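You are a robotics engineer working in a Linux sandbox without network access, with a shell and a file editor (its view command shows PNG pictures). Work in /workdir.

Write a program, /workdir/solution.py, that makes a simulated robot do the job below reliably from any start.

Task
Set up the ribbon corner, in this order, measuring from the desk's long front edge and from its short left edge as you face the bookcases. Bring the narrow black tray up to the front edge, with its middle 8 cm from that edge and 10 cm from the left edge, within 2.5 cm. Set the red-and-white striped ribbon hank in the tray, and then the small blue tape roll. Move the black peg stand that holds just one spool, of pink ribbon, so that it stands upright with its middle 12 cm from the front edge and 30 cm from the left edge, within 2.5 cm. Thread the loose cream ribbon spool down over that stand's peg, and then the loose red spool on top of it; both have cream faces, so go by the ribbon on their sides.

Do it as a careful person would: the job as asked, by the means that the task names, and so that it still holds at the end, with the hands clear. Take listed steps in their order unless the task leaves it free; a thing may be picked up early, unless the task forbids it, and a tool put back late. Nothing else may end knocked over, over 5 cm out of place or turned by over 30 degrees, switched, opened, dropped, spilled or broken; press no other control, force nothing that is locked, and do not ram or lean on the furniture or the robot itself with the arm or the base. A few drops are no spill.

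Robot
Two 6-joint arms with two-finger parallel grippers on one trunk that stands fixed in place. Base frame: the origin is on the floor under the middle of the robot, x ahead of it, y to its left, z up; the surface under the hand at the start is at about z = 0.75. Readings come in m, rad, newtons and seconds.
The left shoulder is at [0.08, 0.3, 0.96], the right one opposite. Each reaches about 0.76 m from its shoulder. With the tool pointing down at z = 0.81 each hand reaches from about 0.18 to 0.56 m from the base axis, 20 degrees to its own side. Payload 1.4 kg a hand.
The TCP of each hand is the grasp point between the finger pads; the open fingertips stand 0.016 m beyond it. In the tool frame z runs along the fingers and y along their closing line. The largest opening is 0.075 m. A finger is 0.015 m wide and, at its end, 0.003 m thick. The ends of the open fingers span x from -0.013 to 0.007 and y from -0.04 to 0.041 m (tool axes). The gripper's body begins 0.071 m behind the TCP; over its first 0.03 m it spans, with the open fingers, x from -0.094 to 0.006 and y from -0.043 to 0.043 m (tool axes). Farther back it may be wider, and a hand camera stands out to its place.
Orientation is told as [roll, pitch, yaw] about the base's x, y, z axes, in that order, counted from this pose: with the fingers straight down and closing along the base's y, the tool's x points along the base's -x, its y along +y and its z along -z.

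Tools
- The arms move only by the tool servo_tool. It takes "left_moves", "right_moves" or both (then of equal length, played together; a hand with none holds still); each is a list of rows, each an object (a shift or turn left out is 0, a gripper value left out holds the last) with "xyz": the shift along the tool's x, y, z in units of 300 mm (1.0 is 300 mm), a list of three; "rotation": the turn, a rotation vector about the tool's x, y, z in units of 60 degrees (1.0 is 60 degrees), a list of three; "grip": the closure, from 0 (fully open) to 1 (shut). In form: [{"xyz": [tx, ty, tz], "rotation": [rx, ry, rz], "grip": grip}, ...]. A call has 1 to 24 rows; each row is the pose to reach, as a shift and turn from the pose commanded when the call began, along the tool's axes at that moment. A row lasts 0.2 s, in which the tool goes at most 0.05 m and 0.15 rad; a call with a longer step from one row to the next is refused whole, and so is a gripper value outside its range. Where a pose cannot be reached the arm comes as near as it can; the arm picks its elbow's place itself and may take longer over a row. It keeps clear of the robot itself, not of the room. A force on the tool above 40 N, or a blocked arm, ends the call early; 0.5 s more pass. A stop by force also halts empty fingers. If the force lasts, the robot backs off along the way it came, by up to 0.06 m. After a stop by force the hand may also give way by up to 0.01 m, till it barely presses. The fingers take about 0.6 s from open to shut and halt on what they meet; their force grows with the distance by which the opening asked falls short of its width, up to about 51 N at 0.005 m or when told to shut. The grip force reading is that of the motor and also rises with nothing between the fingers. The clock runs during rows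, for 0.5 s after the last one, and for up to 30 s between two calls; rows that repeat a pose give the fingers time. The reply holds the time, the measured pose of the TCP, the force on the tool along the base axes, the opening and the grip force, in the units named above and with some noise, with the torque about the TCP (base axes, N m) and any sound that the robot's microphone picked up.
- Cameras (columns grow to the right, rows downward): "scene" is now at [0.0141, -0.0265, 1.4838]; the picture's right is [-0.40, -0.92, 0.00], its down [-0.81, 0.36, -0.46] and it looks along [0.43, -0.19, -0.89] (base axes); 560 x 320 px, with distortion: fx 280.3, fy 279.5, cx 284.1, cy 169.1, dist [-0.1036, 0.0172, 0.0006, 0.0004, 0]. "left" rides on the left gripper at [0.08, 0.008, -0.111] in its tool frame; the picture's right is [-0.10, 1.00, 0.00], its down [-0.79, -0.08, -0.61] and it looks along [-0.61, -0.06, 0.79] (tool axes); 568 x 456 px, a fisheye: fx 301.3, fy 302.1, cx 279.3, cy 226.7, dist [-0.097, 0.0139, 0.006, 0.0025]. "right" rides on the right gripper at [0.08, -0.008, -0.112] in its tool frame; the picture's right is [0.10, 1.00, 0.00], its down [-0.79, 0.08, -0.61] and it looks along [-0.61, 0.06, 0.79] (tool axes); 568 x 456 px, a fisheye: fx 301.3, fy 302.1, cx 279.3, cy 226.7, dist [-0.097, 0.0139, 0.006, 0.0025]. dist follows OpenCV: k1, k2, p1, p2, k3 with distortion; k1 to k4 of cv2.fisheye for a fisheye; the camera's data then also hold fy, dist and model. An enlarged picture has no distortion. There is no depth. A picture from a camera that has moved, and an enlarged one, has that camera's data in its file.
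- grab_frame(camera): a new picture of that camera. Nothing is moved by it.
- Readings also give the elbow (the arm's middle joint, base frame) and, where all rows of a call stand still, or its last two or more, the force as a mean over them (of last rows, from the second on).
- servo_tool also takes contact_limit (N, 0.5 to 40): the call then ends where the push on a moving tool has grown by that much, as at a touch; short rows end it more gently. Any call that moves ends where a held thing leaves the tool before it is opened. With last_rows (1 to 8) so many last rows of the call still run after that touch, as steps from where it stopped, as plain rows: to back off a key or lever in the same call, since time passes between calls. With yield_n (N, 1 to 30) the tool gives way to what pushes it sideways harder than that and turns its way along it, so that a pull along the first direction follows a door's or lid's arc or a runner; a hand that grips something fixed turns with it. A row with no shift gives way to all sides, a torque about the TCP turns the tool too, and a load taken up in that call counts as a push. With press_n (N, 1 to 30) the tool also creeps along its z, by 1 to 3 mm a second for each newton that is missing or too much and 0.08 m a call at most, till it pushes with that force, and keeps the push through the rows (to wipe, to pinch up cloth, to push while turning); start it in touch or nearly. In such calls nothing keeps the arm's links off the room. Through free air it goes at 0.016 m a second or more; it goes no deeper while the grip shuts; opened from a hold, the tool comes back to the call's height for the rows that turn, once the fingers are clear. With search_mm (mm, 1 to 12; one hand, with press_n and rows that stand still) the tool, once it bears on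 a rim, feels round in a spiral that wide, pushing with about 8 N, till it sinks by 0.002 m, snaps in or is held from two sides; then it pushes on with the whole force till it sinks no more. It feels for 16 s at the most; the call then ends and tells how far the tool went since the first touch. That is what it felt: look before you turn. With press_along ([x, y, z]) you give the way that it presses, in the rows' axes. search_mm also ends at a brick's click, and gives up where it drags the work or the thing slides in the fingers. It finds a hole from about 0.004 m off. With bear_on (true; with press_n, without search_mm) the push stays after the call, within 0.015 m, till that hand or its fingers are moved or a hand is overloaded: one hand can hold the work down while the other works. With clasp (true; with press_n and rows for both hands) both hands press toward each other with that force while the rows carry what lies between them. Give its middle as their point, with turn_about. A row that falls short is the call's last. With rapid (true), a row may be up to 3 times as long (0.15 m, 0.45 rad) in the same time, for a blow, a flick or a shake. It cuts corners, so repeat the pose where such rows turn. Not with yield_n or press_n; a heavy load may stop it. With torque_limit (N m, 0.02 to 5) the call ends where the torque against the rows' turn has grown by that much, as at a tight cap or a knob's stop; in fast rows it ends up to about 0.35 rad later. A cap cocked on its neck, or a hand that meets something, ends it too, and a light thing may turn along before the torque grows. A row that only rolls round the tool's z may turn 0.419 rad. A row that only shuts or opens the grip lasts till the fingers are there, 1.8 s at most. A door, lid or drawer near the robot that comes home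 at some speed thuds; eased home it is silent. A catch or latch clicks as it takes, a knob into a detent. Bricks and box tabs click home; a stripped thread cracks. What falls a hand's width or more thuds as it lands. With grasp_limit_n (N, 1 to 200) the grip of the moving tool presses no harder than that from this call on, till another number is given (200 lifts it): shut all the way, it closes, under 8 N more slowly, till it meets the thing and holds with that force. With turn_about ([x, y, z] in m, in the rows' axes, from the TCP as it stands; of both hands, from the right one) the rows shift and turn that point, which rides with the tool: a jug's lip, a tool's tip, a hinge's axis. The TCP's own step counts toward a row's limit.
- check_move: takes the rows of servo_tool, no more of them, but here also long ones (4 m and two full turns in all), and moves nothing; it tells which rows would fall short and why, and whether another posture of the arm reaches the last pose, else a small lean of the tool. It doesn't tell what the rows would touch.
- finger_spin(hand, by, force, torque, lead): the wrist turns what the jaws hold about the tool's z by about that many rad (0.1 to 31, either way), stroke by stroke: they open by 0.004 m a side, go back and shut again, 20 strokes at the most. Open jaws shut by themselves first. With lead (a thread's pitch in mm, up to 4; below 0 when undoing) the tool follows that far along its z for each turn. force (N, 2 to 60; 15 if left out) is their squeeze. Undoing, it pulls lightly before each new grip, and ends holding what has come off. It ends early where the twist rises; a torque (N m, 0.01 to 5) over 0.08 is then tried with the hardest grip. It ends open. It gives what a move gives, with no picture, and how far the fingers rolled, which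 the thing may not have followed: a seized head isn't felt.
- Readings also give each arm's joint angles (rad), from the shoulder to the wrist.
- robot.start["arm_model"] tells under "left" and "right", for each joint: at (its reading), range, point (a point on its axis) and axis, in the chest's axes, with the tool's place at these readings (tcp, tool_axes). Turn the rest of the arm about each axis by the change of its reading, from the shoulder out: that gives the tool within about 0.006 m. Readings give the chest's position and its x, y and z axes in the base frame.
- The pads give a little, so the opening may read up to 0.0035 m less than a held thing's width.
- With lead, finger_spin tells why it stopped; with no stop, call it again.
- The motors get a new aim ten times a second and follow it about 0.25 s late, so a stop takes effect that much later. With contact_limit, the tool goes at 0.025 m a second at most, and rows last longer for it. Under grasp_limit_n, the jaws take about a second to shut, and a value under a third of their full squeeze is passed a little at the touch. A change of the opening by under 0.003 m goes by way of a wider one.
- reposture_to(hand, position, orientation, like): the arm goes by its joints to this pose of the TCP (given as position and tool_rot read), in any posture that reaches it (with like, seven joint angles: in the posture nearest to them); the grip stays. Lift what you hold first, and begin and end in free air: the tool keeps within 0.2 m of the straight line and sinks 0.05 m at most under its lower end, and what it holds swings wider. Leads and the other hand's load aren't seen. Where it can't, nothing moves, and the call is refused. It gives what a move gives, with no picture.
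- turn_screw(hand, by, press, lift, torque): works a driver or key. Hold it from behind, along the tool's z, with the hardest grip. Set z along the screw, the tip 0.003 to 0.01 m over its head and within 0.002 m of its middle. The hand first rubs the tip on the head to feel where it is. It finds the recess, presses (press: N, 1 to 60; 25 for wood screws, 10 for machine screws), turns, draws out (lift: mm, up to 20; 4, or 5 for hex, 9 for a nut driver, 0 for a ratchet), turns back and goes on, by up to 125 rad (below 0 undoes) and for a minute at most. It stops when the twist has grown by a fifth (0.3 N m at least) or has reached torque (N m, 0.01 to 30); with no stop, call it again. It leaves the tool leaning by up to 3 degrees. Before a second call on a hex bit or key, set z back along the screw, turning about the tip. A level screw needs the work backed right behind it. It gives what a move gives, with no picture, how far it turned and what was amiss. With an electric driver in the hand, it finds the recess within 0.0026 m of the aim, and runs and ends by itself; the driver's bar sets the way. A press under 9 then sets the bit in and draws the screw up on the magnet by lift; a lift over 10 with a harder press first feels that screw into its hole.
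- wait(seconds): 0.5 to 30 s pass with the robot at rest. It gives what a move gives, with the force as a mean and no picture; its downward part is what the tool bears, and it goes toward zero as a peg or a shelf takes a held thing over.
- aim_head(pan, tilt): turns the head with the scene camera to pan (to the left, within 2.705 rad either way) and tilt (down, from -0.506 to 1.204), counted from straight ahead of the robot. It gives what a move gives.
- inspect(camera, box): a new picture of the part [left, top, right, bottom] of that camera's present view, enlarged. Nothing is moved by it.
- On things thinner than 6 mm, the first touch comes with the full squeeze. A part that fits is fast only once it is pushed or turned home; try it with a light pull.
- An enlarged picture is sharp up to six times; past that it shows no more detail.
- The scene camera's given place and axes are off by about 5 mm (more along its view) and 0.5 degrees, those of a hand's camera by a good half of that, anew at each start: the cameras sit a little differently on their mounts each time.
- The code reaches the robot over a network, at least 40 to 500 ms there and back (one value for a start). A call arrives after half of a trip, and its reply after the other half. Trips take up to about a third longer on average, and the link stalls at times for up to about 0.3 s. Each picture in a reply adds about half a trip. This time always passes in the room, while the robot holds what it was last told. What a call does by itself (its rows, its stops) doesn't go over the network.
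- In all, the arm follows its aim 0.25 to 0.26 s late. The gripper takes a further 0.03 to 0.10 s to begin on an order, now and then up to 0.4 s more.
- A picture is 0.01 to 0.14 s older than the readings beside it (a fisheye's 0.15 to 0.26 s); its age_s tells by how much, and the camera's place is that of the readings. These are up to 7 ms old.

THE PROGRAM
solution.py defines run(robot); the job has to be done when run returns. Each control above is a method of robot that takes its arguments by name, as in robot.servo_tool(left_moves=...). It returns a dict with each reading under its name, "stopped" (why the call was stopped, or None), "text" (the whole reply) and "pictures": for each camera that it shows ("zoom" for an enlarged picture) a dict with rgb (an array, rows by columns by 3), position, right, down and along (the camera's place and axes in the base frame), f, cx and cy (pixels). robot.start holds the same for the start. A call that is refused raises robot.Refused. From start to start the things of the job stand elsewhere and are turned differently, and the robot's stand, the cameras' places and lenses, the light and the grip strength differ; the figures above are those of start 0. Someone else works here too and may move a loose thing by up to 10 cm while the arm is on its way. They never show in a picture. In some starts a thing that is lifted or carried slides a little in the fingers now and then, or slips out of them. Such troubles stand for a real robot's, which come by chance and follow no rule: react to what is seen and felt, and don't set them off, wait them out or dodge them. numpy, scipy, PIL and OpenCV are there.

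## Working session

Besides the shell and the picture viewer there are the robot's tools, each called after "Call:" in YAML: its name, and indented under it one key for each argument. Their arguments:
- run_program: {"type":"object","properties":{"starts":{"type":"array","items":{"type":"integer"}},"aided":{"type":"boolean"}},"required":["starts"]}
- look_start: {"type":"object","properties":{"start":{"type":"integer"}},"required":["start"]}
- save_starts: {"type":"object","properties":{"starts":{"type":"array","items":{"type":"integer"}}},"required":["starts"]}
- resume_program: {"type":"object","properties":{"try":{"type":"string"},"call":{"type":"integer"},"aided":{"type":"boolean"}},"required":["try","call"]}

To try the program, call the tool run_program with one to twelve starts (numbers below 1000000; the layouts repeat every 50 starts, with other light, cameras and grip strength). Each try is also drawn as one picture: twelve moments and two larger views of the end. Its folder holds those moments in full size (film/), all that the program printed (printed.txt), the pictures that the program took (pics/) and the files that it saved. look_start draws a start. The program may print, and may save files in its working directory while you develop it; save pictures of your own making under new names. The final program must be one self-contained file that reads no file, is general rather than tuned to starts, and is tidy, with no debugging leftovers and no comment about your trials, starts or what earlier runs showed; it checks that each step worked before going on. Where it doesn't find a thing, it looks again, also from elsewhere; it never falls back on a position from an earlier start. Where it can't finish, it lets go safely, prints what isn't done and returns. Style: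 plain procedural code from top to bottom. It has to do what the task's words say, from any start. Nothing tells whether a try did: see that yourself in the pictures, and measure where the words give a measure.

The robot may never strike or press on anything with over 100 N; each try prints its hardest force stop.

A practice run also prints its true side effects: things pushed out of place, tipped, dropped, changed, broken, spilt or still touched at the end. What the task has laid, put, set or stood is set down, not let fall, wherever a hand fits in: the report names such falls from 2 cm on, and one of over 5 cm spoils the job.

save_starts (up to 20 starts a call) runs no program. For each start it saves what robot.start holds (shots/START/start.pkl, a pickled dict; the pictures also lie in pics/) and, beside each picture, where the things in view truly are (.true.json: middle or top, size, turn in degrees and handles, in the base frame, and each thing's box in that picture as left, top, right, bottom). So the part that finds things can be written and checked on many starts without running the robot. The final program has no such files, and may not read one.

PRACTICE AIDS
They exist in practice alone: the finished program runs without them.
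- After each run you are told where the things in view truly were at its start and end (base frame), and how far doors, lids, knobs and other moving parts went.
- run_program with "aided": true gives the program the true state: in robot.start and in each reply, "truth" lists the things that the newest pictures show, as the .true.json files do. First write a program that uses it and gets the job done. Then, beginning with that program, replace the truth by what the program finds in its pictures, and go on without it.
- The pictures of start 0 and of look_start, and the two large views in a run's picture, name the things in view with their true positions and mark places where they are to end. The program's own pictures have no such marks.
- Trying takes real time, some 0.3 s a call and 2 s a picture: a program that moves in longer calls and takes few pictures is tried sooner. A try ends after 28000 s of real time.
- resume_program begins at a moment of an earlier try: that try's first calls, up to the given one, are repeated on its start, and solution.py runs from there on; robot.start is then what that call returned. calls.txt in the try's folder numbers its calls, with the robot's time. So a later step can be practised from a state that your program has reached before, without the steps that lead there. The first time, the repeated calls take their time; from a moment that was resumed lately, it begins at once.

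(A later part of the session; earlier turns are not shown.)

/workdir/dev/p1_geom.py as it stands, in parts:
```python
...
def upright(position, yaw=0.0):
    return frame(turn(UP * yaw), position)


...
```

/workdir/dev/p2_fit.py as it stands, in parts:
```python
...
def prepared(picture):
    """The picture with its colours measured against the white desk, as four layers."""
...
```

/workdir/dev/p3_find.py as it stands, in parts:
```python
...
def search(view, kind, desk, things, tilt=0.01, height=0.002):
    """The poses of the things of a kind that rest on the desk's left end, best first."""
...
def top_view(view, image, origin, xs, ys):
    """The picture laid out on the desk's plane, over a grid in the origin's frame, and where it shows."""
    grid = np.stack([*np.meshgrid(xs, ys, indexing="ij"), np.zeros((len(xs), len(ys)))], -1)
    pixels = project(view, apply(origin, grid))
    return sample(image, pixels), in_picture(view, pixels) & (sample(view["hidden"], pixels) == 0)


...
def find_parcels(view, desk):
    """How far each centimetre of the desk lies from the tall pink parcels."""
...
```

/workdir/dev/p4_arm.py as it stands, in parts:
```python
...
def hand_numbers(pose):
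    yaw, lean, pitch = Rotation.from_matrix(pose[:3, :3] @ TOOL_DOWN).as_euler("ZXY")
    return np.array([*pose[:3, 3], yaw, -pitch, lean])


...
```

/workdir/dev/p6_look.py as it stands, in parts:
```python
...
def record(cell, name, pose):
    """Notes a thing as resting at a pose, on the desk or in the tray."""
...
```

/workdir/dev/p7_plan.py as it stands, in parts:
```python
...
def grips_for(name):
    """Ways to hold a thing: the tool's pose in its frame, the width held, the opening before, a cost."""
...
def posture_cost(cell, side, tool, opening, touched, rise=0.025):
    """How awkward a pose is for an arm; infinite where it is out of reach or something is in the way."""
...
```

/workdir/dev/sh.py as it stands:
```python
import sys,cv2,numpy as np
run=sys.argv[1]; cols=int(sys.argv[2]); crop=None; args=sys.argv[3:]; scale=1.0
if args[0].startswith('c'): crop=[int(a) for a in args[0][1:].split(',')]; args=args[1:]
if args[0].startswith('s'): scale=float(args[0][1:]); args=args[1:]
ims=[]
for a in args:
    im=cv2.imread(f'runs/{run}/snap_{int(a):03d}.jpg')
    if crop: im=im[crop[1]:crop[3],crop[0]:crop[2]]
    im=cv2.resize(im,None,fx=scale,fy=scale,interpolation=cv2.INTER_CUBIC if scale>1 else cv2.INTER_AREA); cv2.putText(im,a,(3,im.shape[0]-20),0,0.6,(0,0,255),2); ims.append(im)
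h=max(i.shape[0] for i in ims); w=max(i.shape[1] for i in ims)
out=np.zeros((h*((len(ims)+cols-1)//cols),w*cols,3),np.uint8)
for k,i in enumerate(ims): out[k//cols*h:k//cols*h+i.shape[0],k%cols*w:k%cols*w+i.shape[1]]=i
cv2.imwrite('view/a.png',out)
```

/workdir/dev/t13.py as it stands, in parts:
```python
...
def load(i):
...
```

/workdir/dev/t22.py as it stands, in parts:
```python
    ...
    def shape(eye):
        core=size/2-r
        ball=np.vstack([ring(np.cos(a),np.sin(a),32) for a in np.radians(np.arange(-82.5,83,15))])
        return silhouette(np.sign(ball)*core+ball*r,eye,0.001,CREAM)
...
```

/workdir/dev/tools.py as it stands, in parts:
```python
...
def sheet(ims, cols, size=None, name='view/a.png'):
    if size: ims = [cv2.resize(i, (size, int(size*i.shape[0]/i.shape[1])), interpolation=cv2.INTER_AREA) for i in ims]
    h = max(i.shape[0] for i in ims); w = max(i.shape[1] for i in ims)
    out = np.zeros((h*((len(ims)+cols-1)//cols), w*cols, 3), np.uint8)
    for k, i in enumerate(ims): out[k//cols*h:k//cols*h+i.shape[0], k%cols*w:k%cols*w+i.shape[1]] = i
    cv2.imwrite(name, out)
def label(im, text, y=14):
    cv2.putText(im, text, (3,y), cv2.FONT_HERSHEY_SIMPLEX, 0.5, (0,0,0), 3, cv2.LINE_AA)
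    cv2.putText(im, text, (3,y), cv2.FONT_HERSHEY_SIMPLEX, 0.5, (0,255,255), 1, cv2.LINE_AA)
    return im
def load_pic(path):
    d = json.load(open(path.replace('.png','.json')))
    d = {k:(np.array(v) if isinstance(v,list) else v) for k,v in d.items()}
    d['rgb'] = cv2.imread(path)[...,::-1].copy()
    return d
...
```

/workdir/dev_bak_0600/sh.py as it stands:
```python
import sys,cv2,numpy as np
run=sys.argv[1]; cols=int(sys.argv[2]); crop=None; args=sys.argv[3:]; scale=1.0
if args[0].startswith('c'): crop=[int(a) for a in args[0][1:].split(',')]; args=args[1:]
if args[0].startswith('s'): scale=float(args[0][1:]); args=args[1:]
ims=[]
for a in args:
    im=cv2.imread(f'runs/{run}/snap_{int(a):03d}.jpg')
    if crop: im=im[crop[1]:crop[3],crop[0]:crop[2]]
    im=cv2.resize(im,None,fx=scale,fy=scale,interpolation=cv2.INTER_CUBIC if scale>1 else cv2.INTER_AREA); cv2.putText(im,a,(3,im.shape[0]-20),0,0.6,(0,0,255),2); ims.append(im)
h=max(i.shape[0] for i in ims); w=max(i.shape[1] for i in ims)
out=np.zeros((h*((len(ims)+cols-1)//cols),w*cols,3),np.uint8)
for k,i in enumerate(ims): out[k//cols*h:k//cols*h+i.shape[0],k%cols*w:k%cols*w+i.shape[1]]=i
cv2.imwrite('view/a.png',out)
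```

```bash
cd /workdir && sed -n 1,100p runs/028_start84/dev_log.txt | cut -c1-200; ls runs/028_start84 runs/028_start84/pics | head -60; cat dev/t13.py; cat dev/tools.py
```

```text
   7.5 desk raw [0.3319 0.2469] 0.009 closer (array([0.33 , 0.247]), np.float64(0.0))
   7.5     snap 1 found tray
   7.5     snap 1 found stand
   7.5     snap 1 found roll
   7.5     snap 1 found hank
   7.5     snap 1 found spool
   7.5   redness 0.8022828102111816
   7.5     snap 1 found spool
   7.5   redness -0.011532359756529331
   7.5   = tray [0.6381 0.0741 0.7582] yaw -0.0 rel [ 0.3081 -0.1729]
   7.5   = stand [ 0.5647 -0.1001  0.75  ] yaw 0.0 rel [ 0.2347 -0.3471]
   7.5   = roll [0.54   0.0845 0.7581] yaw 0.0 rel [ 0.21   -0.1625]
   7.5   = hank [0.6144 0.2346 0.7575] yaw -178.7 rel [ 0.2844 -0.0124]
   7.5   = red spool [ 0.4383 -0.1985  0.7615] yaw 0.0 rel [ 0.1083 -0.4455]
   7.5   = cream spool [ 0.5426 -0.1858  0.7615] yaw 0.0 rel [ 0.2126 -0.4328]
   7.5 STEP tray
   7.5  plan tray: cost 1.81 left pick [ 0.622  0.008  0.773 -0.     0.785  0.   ] place [ 0.394  0.081  0.773 -0.     0.785  0.   ] width 0.0025
   7.5  travel left to [ 0.622  0.008  0.823 -0.     0.785  0.   ] z=0.921 stops=3 cost=0.54
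  14.4    mount [ 4.24 -0.04 -6.57] share 0.86
  14.4   look left: [] errors [0. 0. 0. 0. 0. 0.] [0. 0. 0.]
  17.4    mount [ 4.22 -0.02 -6.66] share 0.89
  17.4   look left: [] errors [0. 0. 0. 0. 0. 0.] [0. 0. 0.]
  19.3    mount [ 4.28  0.01 -6.72] share 0.95
  19.3     snap 2 tray 0.99
  19.3    rel tray [24.9 68.2 53.6] zoom=False
  19.3    tray: tilt [-2.6  0.2] pos [-2.6 -2.9 -7.3] rows=5 chi=1
  19.3   look left: ['tray'] errors [ 0.3  0.4  0.1 -0.8 -1.3  2. ] [-2.6  1.4 -0.1]
  20.8     snap 3 tray 0.99
  20.8    rel tray [11.7 65.6 38.6] zoom=False
  20.8    tray: tilt [-0.3  0. ] pos [-1.3 -1.4 -1. ] rows=5 chi=1
  20.8   look left: ['tray'] errors [ 0.3  0.5  0.1 -0.9 -1.3  2.2] [-3.   1.4 -0.2]
  25.3   settle left n=2 miss=[ 0.5 -0.1  0.2] twist=0.0
  25.3     snap 4 tray 0.96
  25.3    rel tray [10.4 66.8 32.1] zoom=False
  25.3    tray: tilt [-0.2 -0.1] pos [ 0.5 -0.9  0.6] rows=5 chi=0
  25.3   look left: ['tray'] errors [ 0.3  0.4  0.1 -0.9 -1.3  2.2] [-2.9  1.3 -0.2]
  25.3   over rim: miss [0.3 0.6 0.4]
  25.3   lower left off=[-0.1 -0.6 10.5] F=[-0.4, -0.4, 1.9]
  26.6   lower left off=[-1.   0.2  6.3] F=[-4.9, 2.3, 2.1]
  27.6   lower left off=[ 0.9 -0.8  3.9] F=[-7.0, 3.7, 0.6]
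  28.7   lower left off=[ 0.5 -0.7  0.8] F=[1.1, -1.4, 1.8]
  28.7   lower left off=[ 0.5 -0.7  4.3] F=[1.1, -1.4, 1.8]
  30.0   lower left off=[-1.4  0.2 -1.8] F=[7.2, -4.5, 0.0]
  30.0   settle left n=0 miss=[ 1.4 -0.2  0.8] twist=0.3
  30.0     snap 5 tray 0.95
  30.0    rel tray [-0.9 65.9 21.4] zoom=True
  30.0    tray: tilt [-0.1 -0.2] pos [ 1.6 -0.1  0.7] rows=5 chi=0
  30.0   look left: ['tray'] errors [ 0.3  0.4  0.  -0.9 -1.3  2.2] [-2.6  1.3 -0.2]
  30.0   at grip: seen=True miss [ 0.2 -0.1 -0.3]
  31.7   shut: 0.0019 force 33.4
  33.2     snap 6 tray 0.92
  33.2    in hand tray: [-0.7  0.  -0.6] rot [0.  0.1 0. ] at [-2.7 66.4 20.9]
  33.2  travel left to [ 0.393  0.081  0.791 -0.     0.781  0.   ] z=0.808 stops=2 cost=0.29
  38.9     snap 7 stand 0.85
  38.9    rel stand [ -84.4 -199.5  148.4] zoom=False
  38.9     snap 7 cream spool 0.53
  38.9    stand: tilt [0.3 0.8] pos [ 6.  19.3  2.4] rows=5 chi=11
  38.9   look left: ['stand'] errors [-0.2 -1.   2.4 -1.   0.5  4.7] [6.4 2.2 0.7]
  38.9     snap 8 tray 0.92
  38.9    in hand tray: [0.1 0.  0. ] rot [ 0. -0.  0.] at [-2.6 66.3 20.9]
  40.8   settle left n=1 miss=[-0.4 -0.6  0.7] twist=0.3
  40.8     snap 9 stand 0.74
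  40.8    rel stand [ -86.4 -167.2  118.9] zoom=False
  40.8     snap 9 cream spool 0.90
  40.8    rel cream spool [-107.3 -259.7  115. ] zoom=False
  40.8    cream spool: tilt [-3.1 -0.5] pos [-8.9 -7.3 -9.4] rows=3 chi=29
  40.8    stand: tilt [-1.1 -2.4] pos [ 25.4 -14.   -3.5] rows=3 chi=17
  40.8   look left: ['stand', 'cream spool'] errors [-0.4 -0.7  2.5 -1.5  0.8  4.8] [ 6.3  2.7 -0.7]
  42.1   settle left n=1 miss=[ 0.   0.8 -0.8] twist=0.2
  46.3  travel left to [ 0.33  0.43  0.92 -0.   -0.    0.  ] z=0.920 stops=2 cost=0.36
  51.2     snap 10 tray 1.00
  51.2     snap 10 hank 0.70
  51.2     snap 10 roll 0.84
  51.2     snap 10 stand 0.98
  51.2     snap 10 cream spool 0.97
  51.2     snap 10 red spool 1.00
  51.2   = tray [0.4145 0.1418 0.7582] yaw 0.3 rel [ 0.0845 -0.1052]
  51.2   = stand [ 0.5647 -0.1001  0.75  ] yaw 0.0 rel [ 0.2347 -0.3471]
  51.2   = roll [0.54   0.0844 0.7581] yaw 0.0 rel [ 0.21   -0.1626]
  51.2   = hank [0.6144 0.2345 0.7575] yaw -178.3 rel [ 0.2844 -0.0125]
  51.2   = red spool [ 0.4383 -0.1985  0.7615] yaw 0.0 rel [ 0.1083 -0.4455]
  51.2   = cream spool [ 0.5426 -0.1859  0.7615] yaw 0.0 rel [ 0.2126 -0.4329]
  51.2 STEP hank
  51.2  plan hank: cost inf 
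  51.2  plan hank: cost inf 
  51.2  plan hank: cost inf 
  51.2  plan hank: cost inf 
  51.2 SETBACK no hand can take the hank
  51.2     snap 11 tray 1.00
  51.2     snap 11 hank 0.70
  51.2     snap 11 roll 0.83
  51.2     snap 11 stand 0.98
  51.2     snap 11 cream spool 0.95
  51.2     snap 11 red spool 1.00
  51.2   = tray [0.4145 0.1419 0.7582] yaw 0.3 rel [ 0.0845 -0.1051]
  51.2   = stand [ 0.5647 -0.1001  0.75  ] yaw 0.0 rel [ 0.2347 -0.3471]
  51.2   = roll [0.5401 0.0845 0.7581] yaw 0.0 rel [ 0.2101 -0.1625]
  51.2   = hank [0.6144 0.2348 0.7575] yaw -178.0 rel [ 0.2844 -0.0122]
  51.2   = red spool [ 0.4382 -0.1985  0.7615] yaw 0.0 rel [ 0.1082 -0.4455]
  51.2   = cream spool [ 0.5427 -0.1859  0.7615] yaw 0.0 rel [ 0.2127 -0.4329]
runs/028_start84:
calls.txt
dev_log.txt
film
film.png
pics
printed.txt
snap_001.jpg
snap_002.jpg
snap_003.jpg
snap_004.jpg
snap_005.jpg
snap_006.jpg
snap_007.jpg
snap_008.jpg
snap_009.jpg
snap_010.jpg
snap_011.jpg
snap_012.jpg
snap_013.jpg
snap_014.jpg
snap_015.jpg
snap_016.jpg
snap_017.jpg
snap_018.jpg
snap_019.jpg
snap_020.jpg
snap_021.jpg
snap_022.jpg
snap_023.jpg
snap_024.jpg
snap_025.jpg
solution.py

runs/028_start84/pics:
000_left.json
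000_left.png
000_right.json
000_right.png
000_scene.json
000_scene.png
007_scene.json
007_scene.png
008_zoom.json
008_zoom.png
009_zoom.json
009_zoom.png
012_left.json
012_left.png
014_left.json
014_left.png
016_left.json
016_left.png
019_left.json
019_left.png
023_left.json
023_left.png
029_zoom.json
029_zoom.png
033_zoom.json
import os,sys
os.chdir('/tmp'); exec(open('/workdir/solution.py').read()); os.chdir('/workdir'); exec(open('dev/tools.py').read())
def note(t): pass
class Rb: pass
def load(i):
    rb=Rb(); rb.start=pickle.load(open(f'shots/{i}/start.pkl','rb')); cell=new_cell(rb)
    T=[]
    for c in ('scene','left','right'): T+=json.load(open(f'shots/{i}/pics/000_{c}.true.json'))['things']
    g=lambda n:list({tuple(x['centre']):x for x in T if x['name']==n and 'centre' in x}.values())
    dk=g('white packing desk')[0]; cell['desk']=upright([dk['centre'][0]-0.475,dk['centre'][1]+1.15,0.75])
    sp=sorted([s for s in g('ribbon spool') if s['centre'][2]<0.765],key=lambda s:s['centre'][0])
    for n,t in zip(NAMES,[g('ribbon tray')[0],g('striped ribbon hank')[0],g('washi tape roll')[0],g('tall ribbon stand')[0],sp[1],sp[0]]):
        record(cell,n,upright(t['centre'],np.radians(t['yaw'])))
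    cell['scene lens']=prepared(rb.start['pictures']['scene'])
    cell['parcels']=find_parcels(cell['scene lens'],cell['desk'])
    return cell
if __name__=='__main__' and len(sys.argv)>1:
  LOG=[]
  def pick_up(cell,plan): 
    h=hand_numbers(cell['things'][plan['name']]@plan['tool']); p=hand_numbers(plan['goal']@plan['tool'])
    LOG.append(f"{plan['name'][:5]}:{plan['side'][0]} p{np.degrees(h[4]):.0f} y{np.degrees(h[3]):.0f}>{np.degrees(p[3]):.0f} c{plan['cost']:.1f}"+('*' if 'aside' in plan else ''))
  def fin(cell,plan): cell['things'][plan['name']]=plan['goal']
  set_down=fin
  def set_in_tray(cell,plan): fin(cell,plan)
  def thread(cell,plan,watches): fin(cell,plan)
  def watch_peg(cell,side): pass
  for i in range(int(sys.argv[1]),int(sys.argv[2])):
    cell=load(i); LOG.clear(); t0=time.time()
    for _ in range(10):
        todo=[n for n in NAMES if not is_done(cell,n)]
        if not todo: break
        try: carry_out(cell,plan_next(cell,todo[0]))
        except Setback as e: LOG.append(str(e)); break
    print(i,len(LOG),'|'.join(LOG),'%.0fs'%(time.time()-t0),flush=True)
import pickle, glob, json, time, sys
def draw(view, items, scale=1.0, gamma=1.0):
    im = view['rgb'][...,::-1].copy()
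    if gamma != 1: im = (255*(im/255.)**gamma).astype(np.uint8)
    im = cv2.resize(im, None, fx=scale, fy=scale, interpolation=cv2.INTER_CUBIC)
    for shape, pose, *col in items:
        pts, px, n, l = edges_in_view(view, shape, pose)
        for u in px:
            cv2.circle(im, tuple(np.round(((u+0.5)*scale-0.5)*16).astype(int)), 16, col[0] if col else (0,255,0), -1, cv2.LINE_AA, 4)
    return im
def sheet(ims, cols, size=None, name='view/a.png'):
    if size: ims = [cv2.resize(i, (size, int(size*i.shape[0]/i.shape[1])), interpolation=cv2.INTER_AREA) for i in ims]
    h = max(i.shape[0] for i in ims); w = max(i.shape[1] for i in ims)
    out = np.zeros((h*((len(ims)+cols-1)//cols), w*cols, 3), np.uint8)
    for k, i in enumerate(ims): out[k//cols*h:k//cols*h+i.shape[0], k%cols*w:k%cols*w+i.shape[1]] = i
    cv2.imwrite(name, out)
def label(im, text, y=14):
    cv2.putText(im, text, (3,y), cv2.FONT_HERSHEY_SIMPLEX, 0.5, (0,0,0), 3, cv2.LINE_AA)
    cv2.putText(im, text, (3,y), cv2.FONT_HERSHEY_SIMPLEX, 0.5, (0,255,255), 1, cv2.LINE_AA)
    return im
def load_pic(path):
    d = json.load(open(path.replace('.png','.json')))
    d = {k:(np.array(v) if isinstance(v,list) else v) for k,v in d.items()}
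    d['rgb'] = cv2.imread(path)[...,::-1].copy()
    return d
np.set_printoptions(precision=4, suppress=True, linewidth=170)
def world_shape(things, centre):
    items=[]
    for t in things:
        if 'centre' not in t: continue
        c=np.array(t['centre'],float); y=np.radians(t.get('yaw',0))
        if t['name']=='ribbon tray': items.append((tray_edges,upright([*c[:2],0.75825],y)))
        if t['name']=='washi tape roll': items.append((roll_edges,upright([*c[:2],0.7579])))
        if t['name']=='striped ribbon hank': items.append((hank_edges,upright([*c[:2],0.7575],y)))
        if t['name']=='ribbon spool' and c[2]<0.765: items.append((spool_edges,upright([*c[:2],0.7615])))
        if t['name']=='tall ribbon stand': items.append((stand_edges,upright([*c[:2],0.75])))
    def shape(eye):
        out=[]
        for s,p in items:
            p=shifted(p,-centre); r=s(apply(inverse(p),eye)).copy()
            r[:,:3]=apply(p,r[:,:3]); r[:,3:6]=r[:,3:6]@p[:3,:3].T; r[:,6:9]=r[:,6:9]@p[:3,:3].T
            out.append(r)
        return np.vstack(out)
    return shape,items
def fk_chain(m,q):
    Tm=np.eye(4); pts=[]; axs=[]
    for i in range(7):
        a=np.array(m['axis'][i]); p=np.array(m['point'][i])+[0,0,0.96]
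        pts.append(apply(Tm,p)); axs.append(Tm[:3,:3]@a)
        Rr=turn(a*(q[i]-m['at'][i])); Tm=Tm@frame(Rr,p-Rr@p)
    return np.array(pts),np.array(axs),Tm@frame(np.array(m['tool_axes']).T,np.array(m['tcp'])+[0,0,0.96])

def plot(series, w=700, h=170, title='', xs=None, dots=False):
    im=np.full((h,w,3),255,np.uint8); series=[np.asarray(s,float) for s in series]
    lo=min(np.nanmin(s) for s in series); hi=max(np.nanmax(s) for s in series); hi+=1e-9
    cols=[(200,0,0),(0,0,200),(0,150,0),(150,0,150),(0,120,150),(0,0,0)]
    Y=lambda v:int(h-8-(v-lo)/(hi-lo)*(h-22))
    if lo<0<hi: cv2.line(im,(0,Y(0)),(w,Y(0)),(200,200,200),1)
    for k,s in enumerate(series):
        x=np.arange(len(s)) if xs is None else np.asarray(xs[k],float)
        x0,x1=(0,len(s)-1) if xs is None else (min(np.min(a) for a in xs),max(np.max(a) for a in xs))
        P=[(int(8+(a-x0)/(x1-x0+1e-12)*(w-16)),Y(v)) for a,v in zip(x,s) if np.isfinite(v)]
        if not dots: cv2.polylines(im,[np.array(P)],False,cols[k%6],1,cv2.LINE_AA)
        for p in P: cv2.circle(im,p,2,cols[k%6],-1)
    cv2.putText(im,f'{title} [{lo:.3g},{hi:.3g}]'+('' if xs is None else f' x[{x0:.3g},{x1:.3g}]'),(3,12),0,0.45,(0,0,0),1,cv2.LINE_AA); cv2.rectangle(im,(0,0),(w-1,h-1),(0,0,0))
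    return im
```

View /workdir/runs/028_start61/film.png

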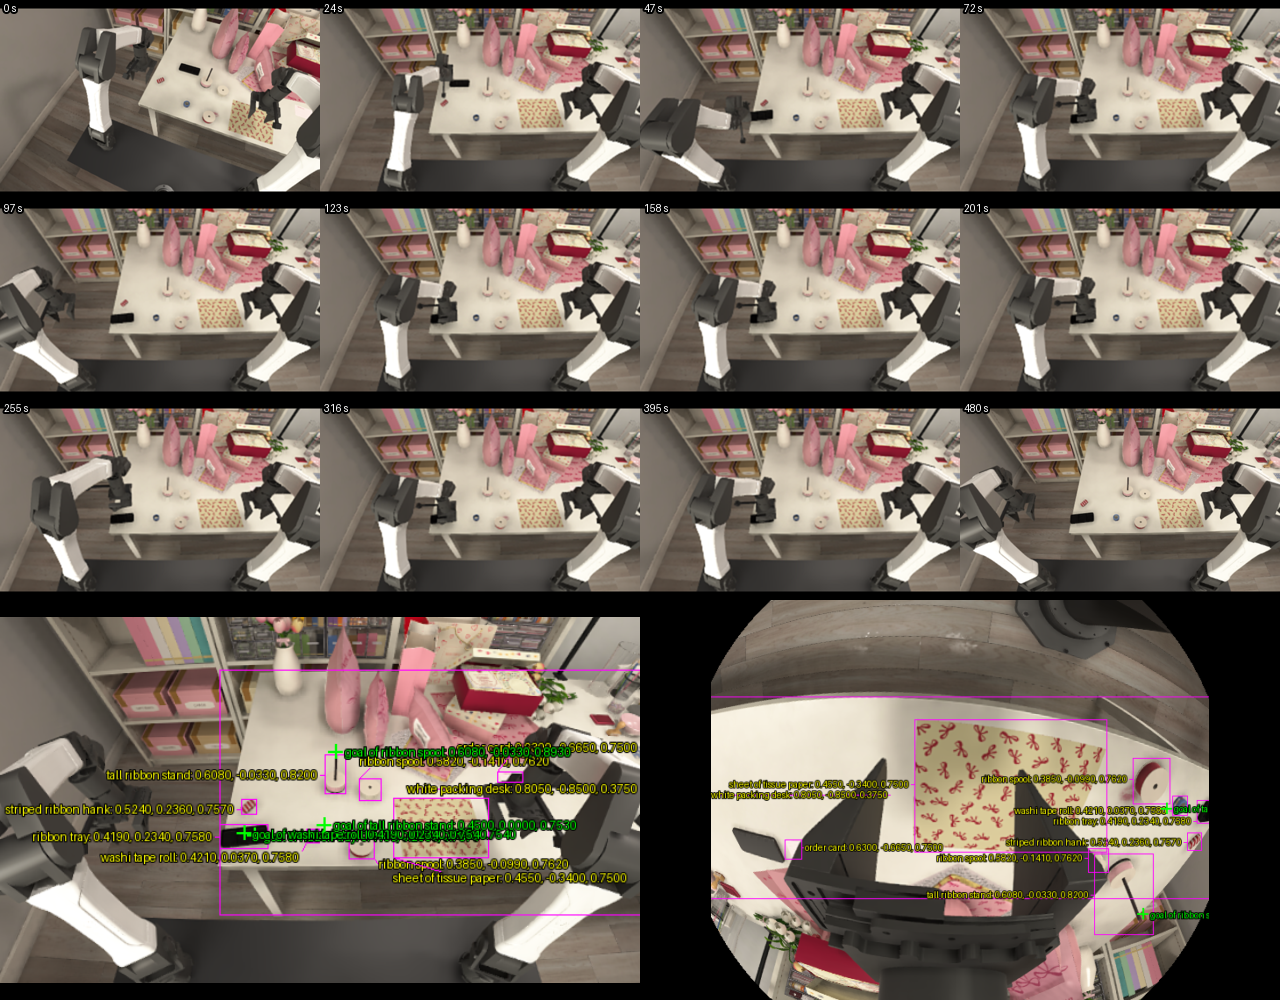

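```bash
cd /workdir && ls runs/028_start61/film | head -30; cat > dev/t30.py <<'EOF'
exec(open('/workdir/dev/t13.py').read().split("if __name__")[0])
import glob
a=cv2.imread('runs/028_start61/pics/007_scene.png')
fs=sorted(glob.glob('runs/028_start61/film/*'))
print(fs[:4])
b=cv2.imread([f for f in fs if f.endswith('png') or f.endswith('jpg')][1])
print(a.shape,b.shape)
sheet([cv2.resize(a[80:220,150:330],None,fx=3,fy=3),cv2.resize(cv2.resize(b,a.shape[1::-1])[80:220,150:330],None,fx=3,fy=3)],2)
cell=load(34)
record(cell,'tray',upright([0.4145,0.1418,0.758]))
record(cell,'hank',upright([0.6144,0.2345,0.7575],np.radians(-178.3)))
v=prepared(load_pic('runs/028_start84/pics/007_scene.png'))
for label_,err in (('zero',np.zeros(9)),('learnt',np.array([*np.radians([-0.4,-0.7,2.5,-1.5,0.8,4.8]),0.0063,0.0027,-0.0007]))):
  cell['left']['errors']=err
  for par in (cell['parcels'],find_parcels(v,cell['desk'])):
    cell['parcels']=par
    print(label_,[(round(np.degrees(hand_numbers(cell['things']['hank']@g['tool'])[4])),round(np.degrees(hand_numbers(cell['things']['hank']@g['tool'])[3])),round(posture_cost(cell,'left',cell['things']['hank']@g['tool'],g['opening'],['hank']),2)) for g in grips_for('hank') if abs(hand_numbers(cell['things']['hank']@g['tool'])[3])<2])
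EOF
python3 dev/t30.py
```

```text
00_0s.png
01_24s.png
02_47s.png
03_72s.png
04_97s.png
05_123s.png
06_158s.png
07_201s.png
08_255s.png
09_316s.png
10_395s.png
11_480s.png
['runs/028_start61/film/00_0s.png', 'runs/028_start61/film/01_24s.png', 'runs/028_start61/film/02_47s.png', 'runs/028_start61/film/03_72s.png']
(320, 560, 3) (400, 640, 3)
zero [(0, 2, inf), (15, 2, inf), (28, 2, 0), (38, 2, 0), (45, 2, 0), (50, 2, np.float64(0.91)), (0, -88, inf), (15, -88, inf), (28, -88, inf), (38, -88, inf), (45, -88, inf), (50, -88, inf), (0, 92, inf), (15, 92, inf), (28, 92, inf), (38, 92, inf), (45, 92, inf), (50, 92, inf)]
zero [(0, 2, inf), (15, 2, inf), (28, 2, inf), (38, 2, inf), (45, 2, inf), (50, 2, inf), (0, -88, inf), (15, -88, inf), (28, -88, inf), (38, -88, inf), (45, -88, inf), (50, -88, inf), (0, 92, inf), (15, 92, inf), (28, 92, inf), (38, 92, inf), (45, 92, inf), (50, 92, inf)]
learnt [(0, 2, inf), (15, 2, inf), (28, 2, inf), (38, 2, inf), (45, 2, inf), (50, 2, inf), (0, -88, inf), (15, -88, inf), (28, -88, inf), (38, -88, inf), (45, -88, inf), (50, -88, inf), (0, 92, inf), (15, 92, inf), (28, 92, inf), (38, 92, inf), (45, 92, inf), (50, 92, inf)]
learnt [(0, 2, inf), (15, 2, inf), (28, 2, inf), (38, 2, inf), (45, 2, inf), (50, 2, inf), (0, -88, inf), (15, -88, inf), (28, -88, inf), (38, -88, inf), (45, -88, inf), (50, -88, inf), (0, 92, inf), (15, 92, inf), (28, 92, inf), (38, 92, inf), (45, 92, inf), (50, 92, inf)]
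```

View /workdir/view/a.png

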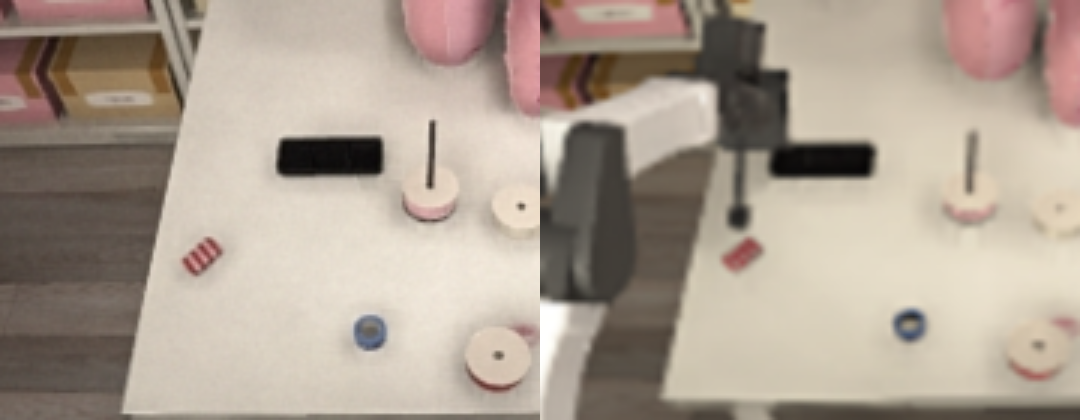

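```bash
cd /workdir && cat > dev/t31.py <<'EOF'
exec(open('/workdir/dev/t13.py').read().split("if __name__")[0])
import glob,re
ims=[]
for run in sorted(glob.glob('runs/02[6-8]_start*')):
    m=re.search(r'desk raw \[\s*([-\d.]+)\s+([-\d.]+)\s*\] ([-\d.]+)',open(run+'/dev_log.txt').read())
    desk=upright([float(m[1]),float(m[2]),0.75],float(m[3]))
    v=prepared(load_pic(sorted(glob.glob(run+'/pics/*_scene.png'))[1]))
    par=find_parcels(v,desk)
    xs, ys = np.arange(0.0, 0.9, 0.01), -np.arange(0.0, 0.9, 0.01)
    top=top_view(v,v['rgb'],desk,xs,ys)[0][...,::-1].copy()
    top=cv2.resize(top,None,fx=2.8,fy=2.8)
    mask=cv2.resize((par<=0).astype(np.uint8),top.shape[1::-1],interpolation=cv2.INTER_NEAREST)
    cs,_=cv2.findContours(mask,cv2.RETR_LIST,cv2.CHAIN_APPROX_SIMPLE); cv2.drawContours(top,cs,-1,(0,255,0),1)
    ims.append(label(top[::-1].copy(),run[5:]))
sheet(ims,5)
EOF
python3 dev/t31.py
```

```text
(no output)
```

View /workdir/view/a.png

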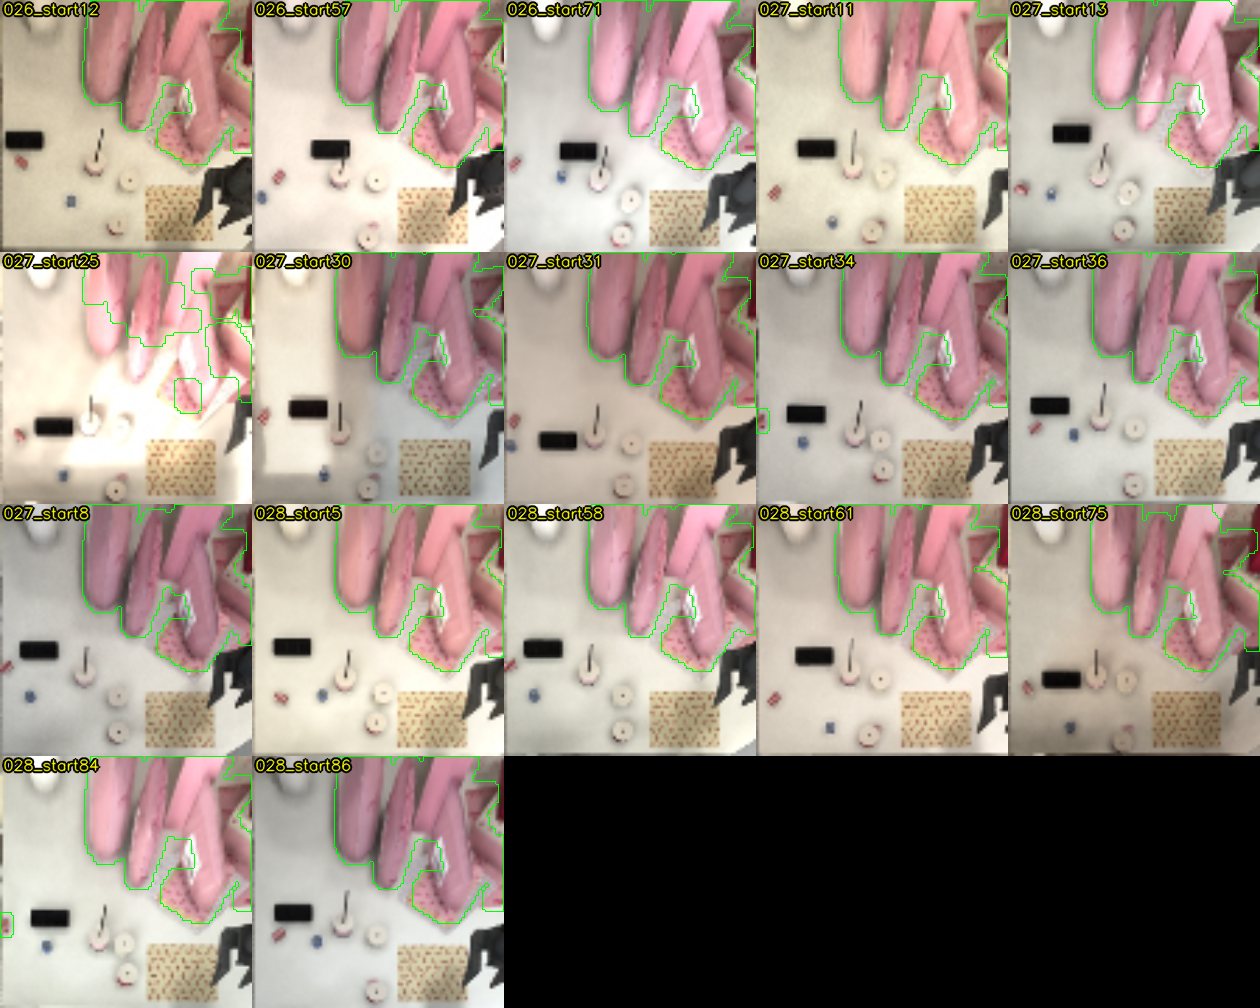

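```bash
cd /workdir && python3 dev/sh.py 028_start84 2 7 9
```

```text
(no output)
```

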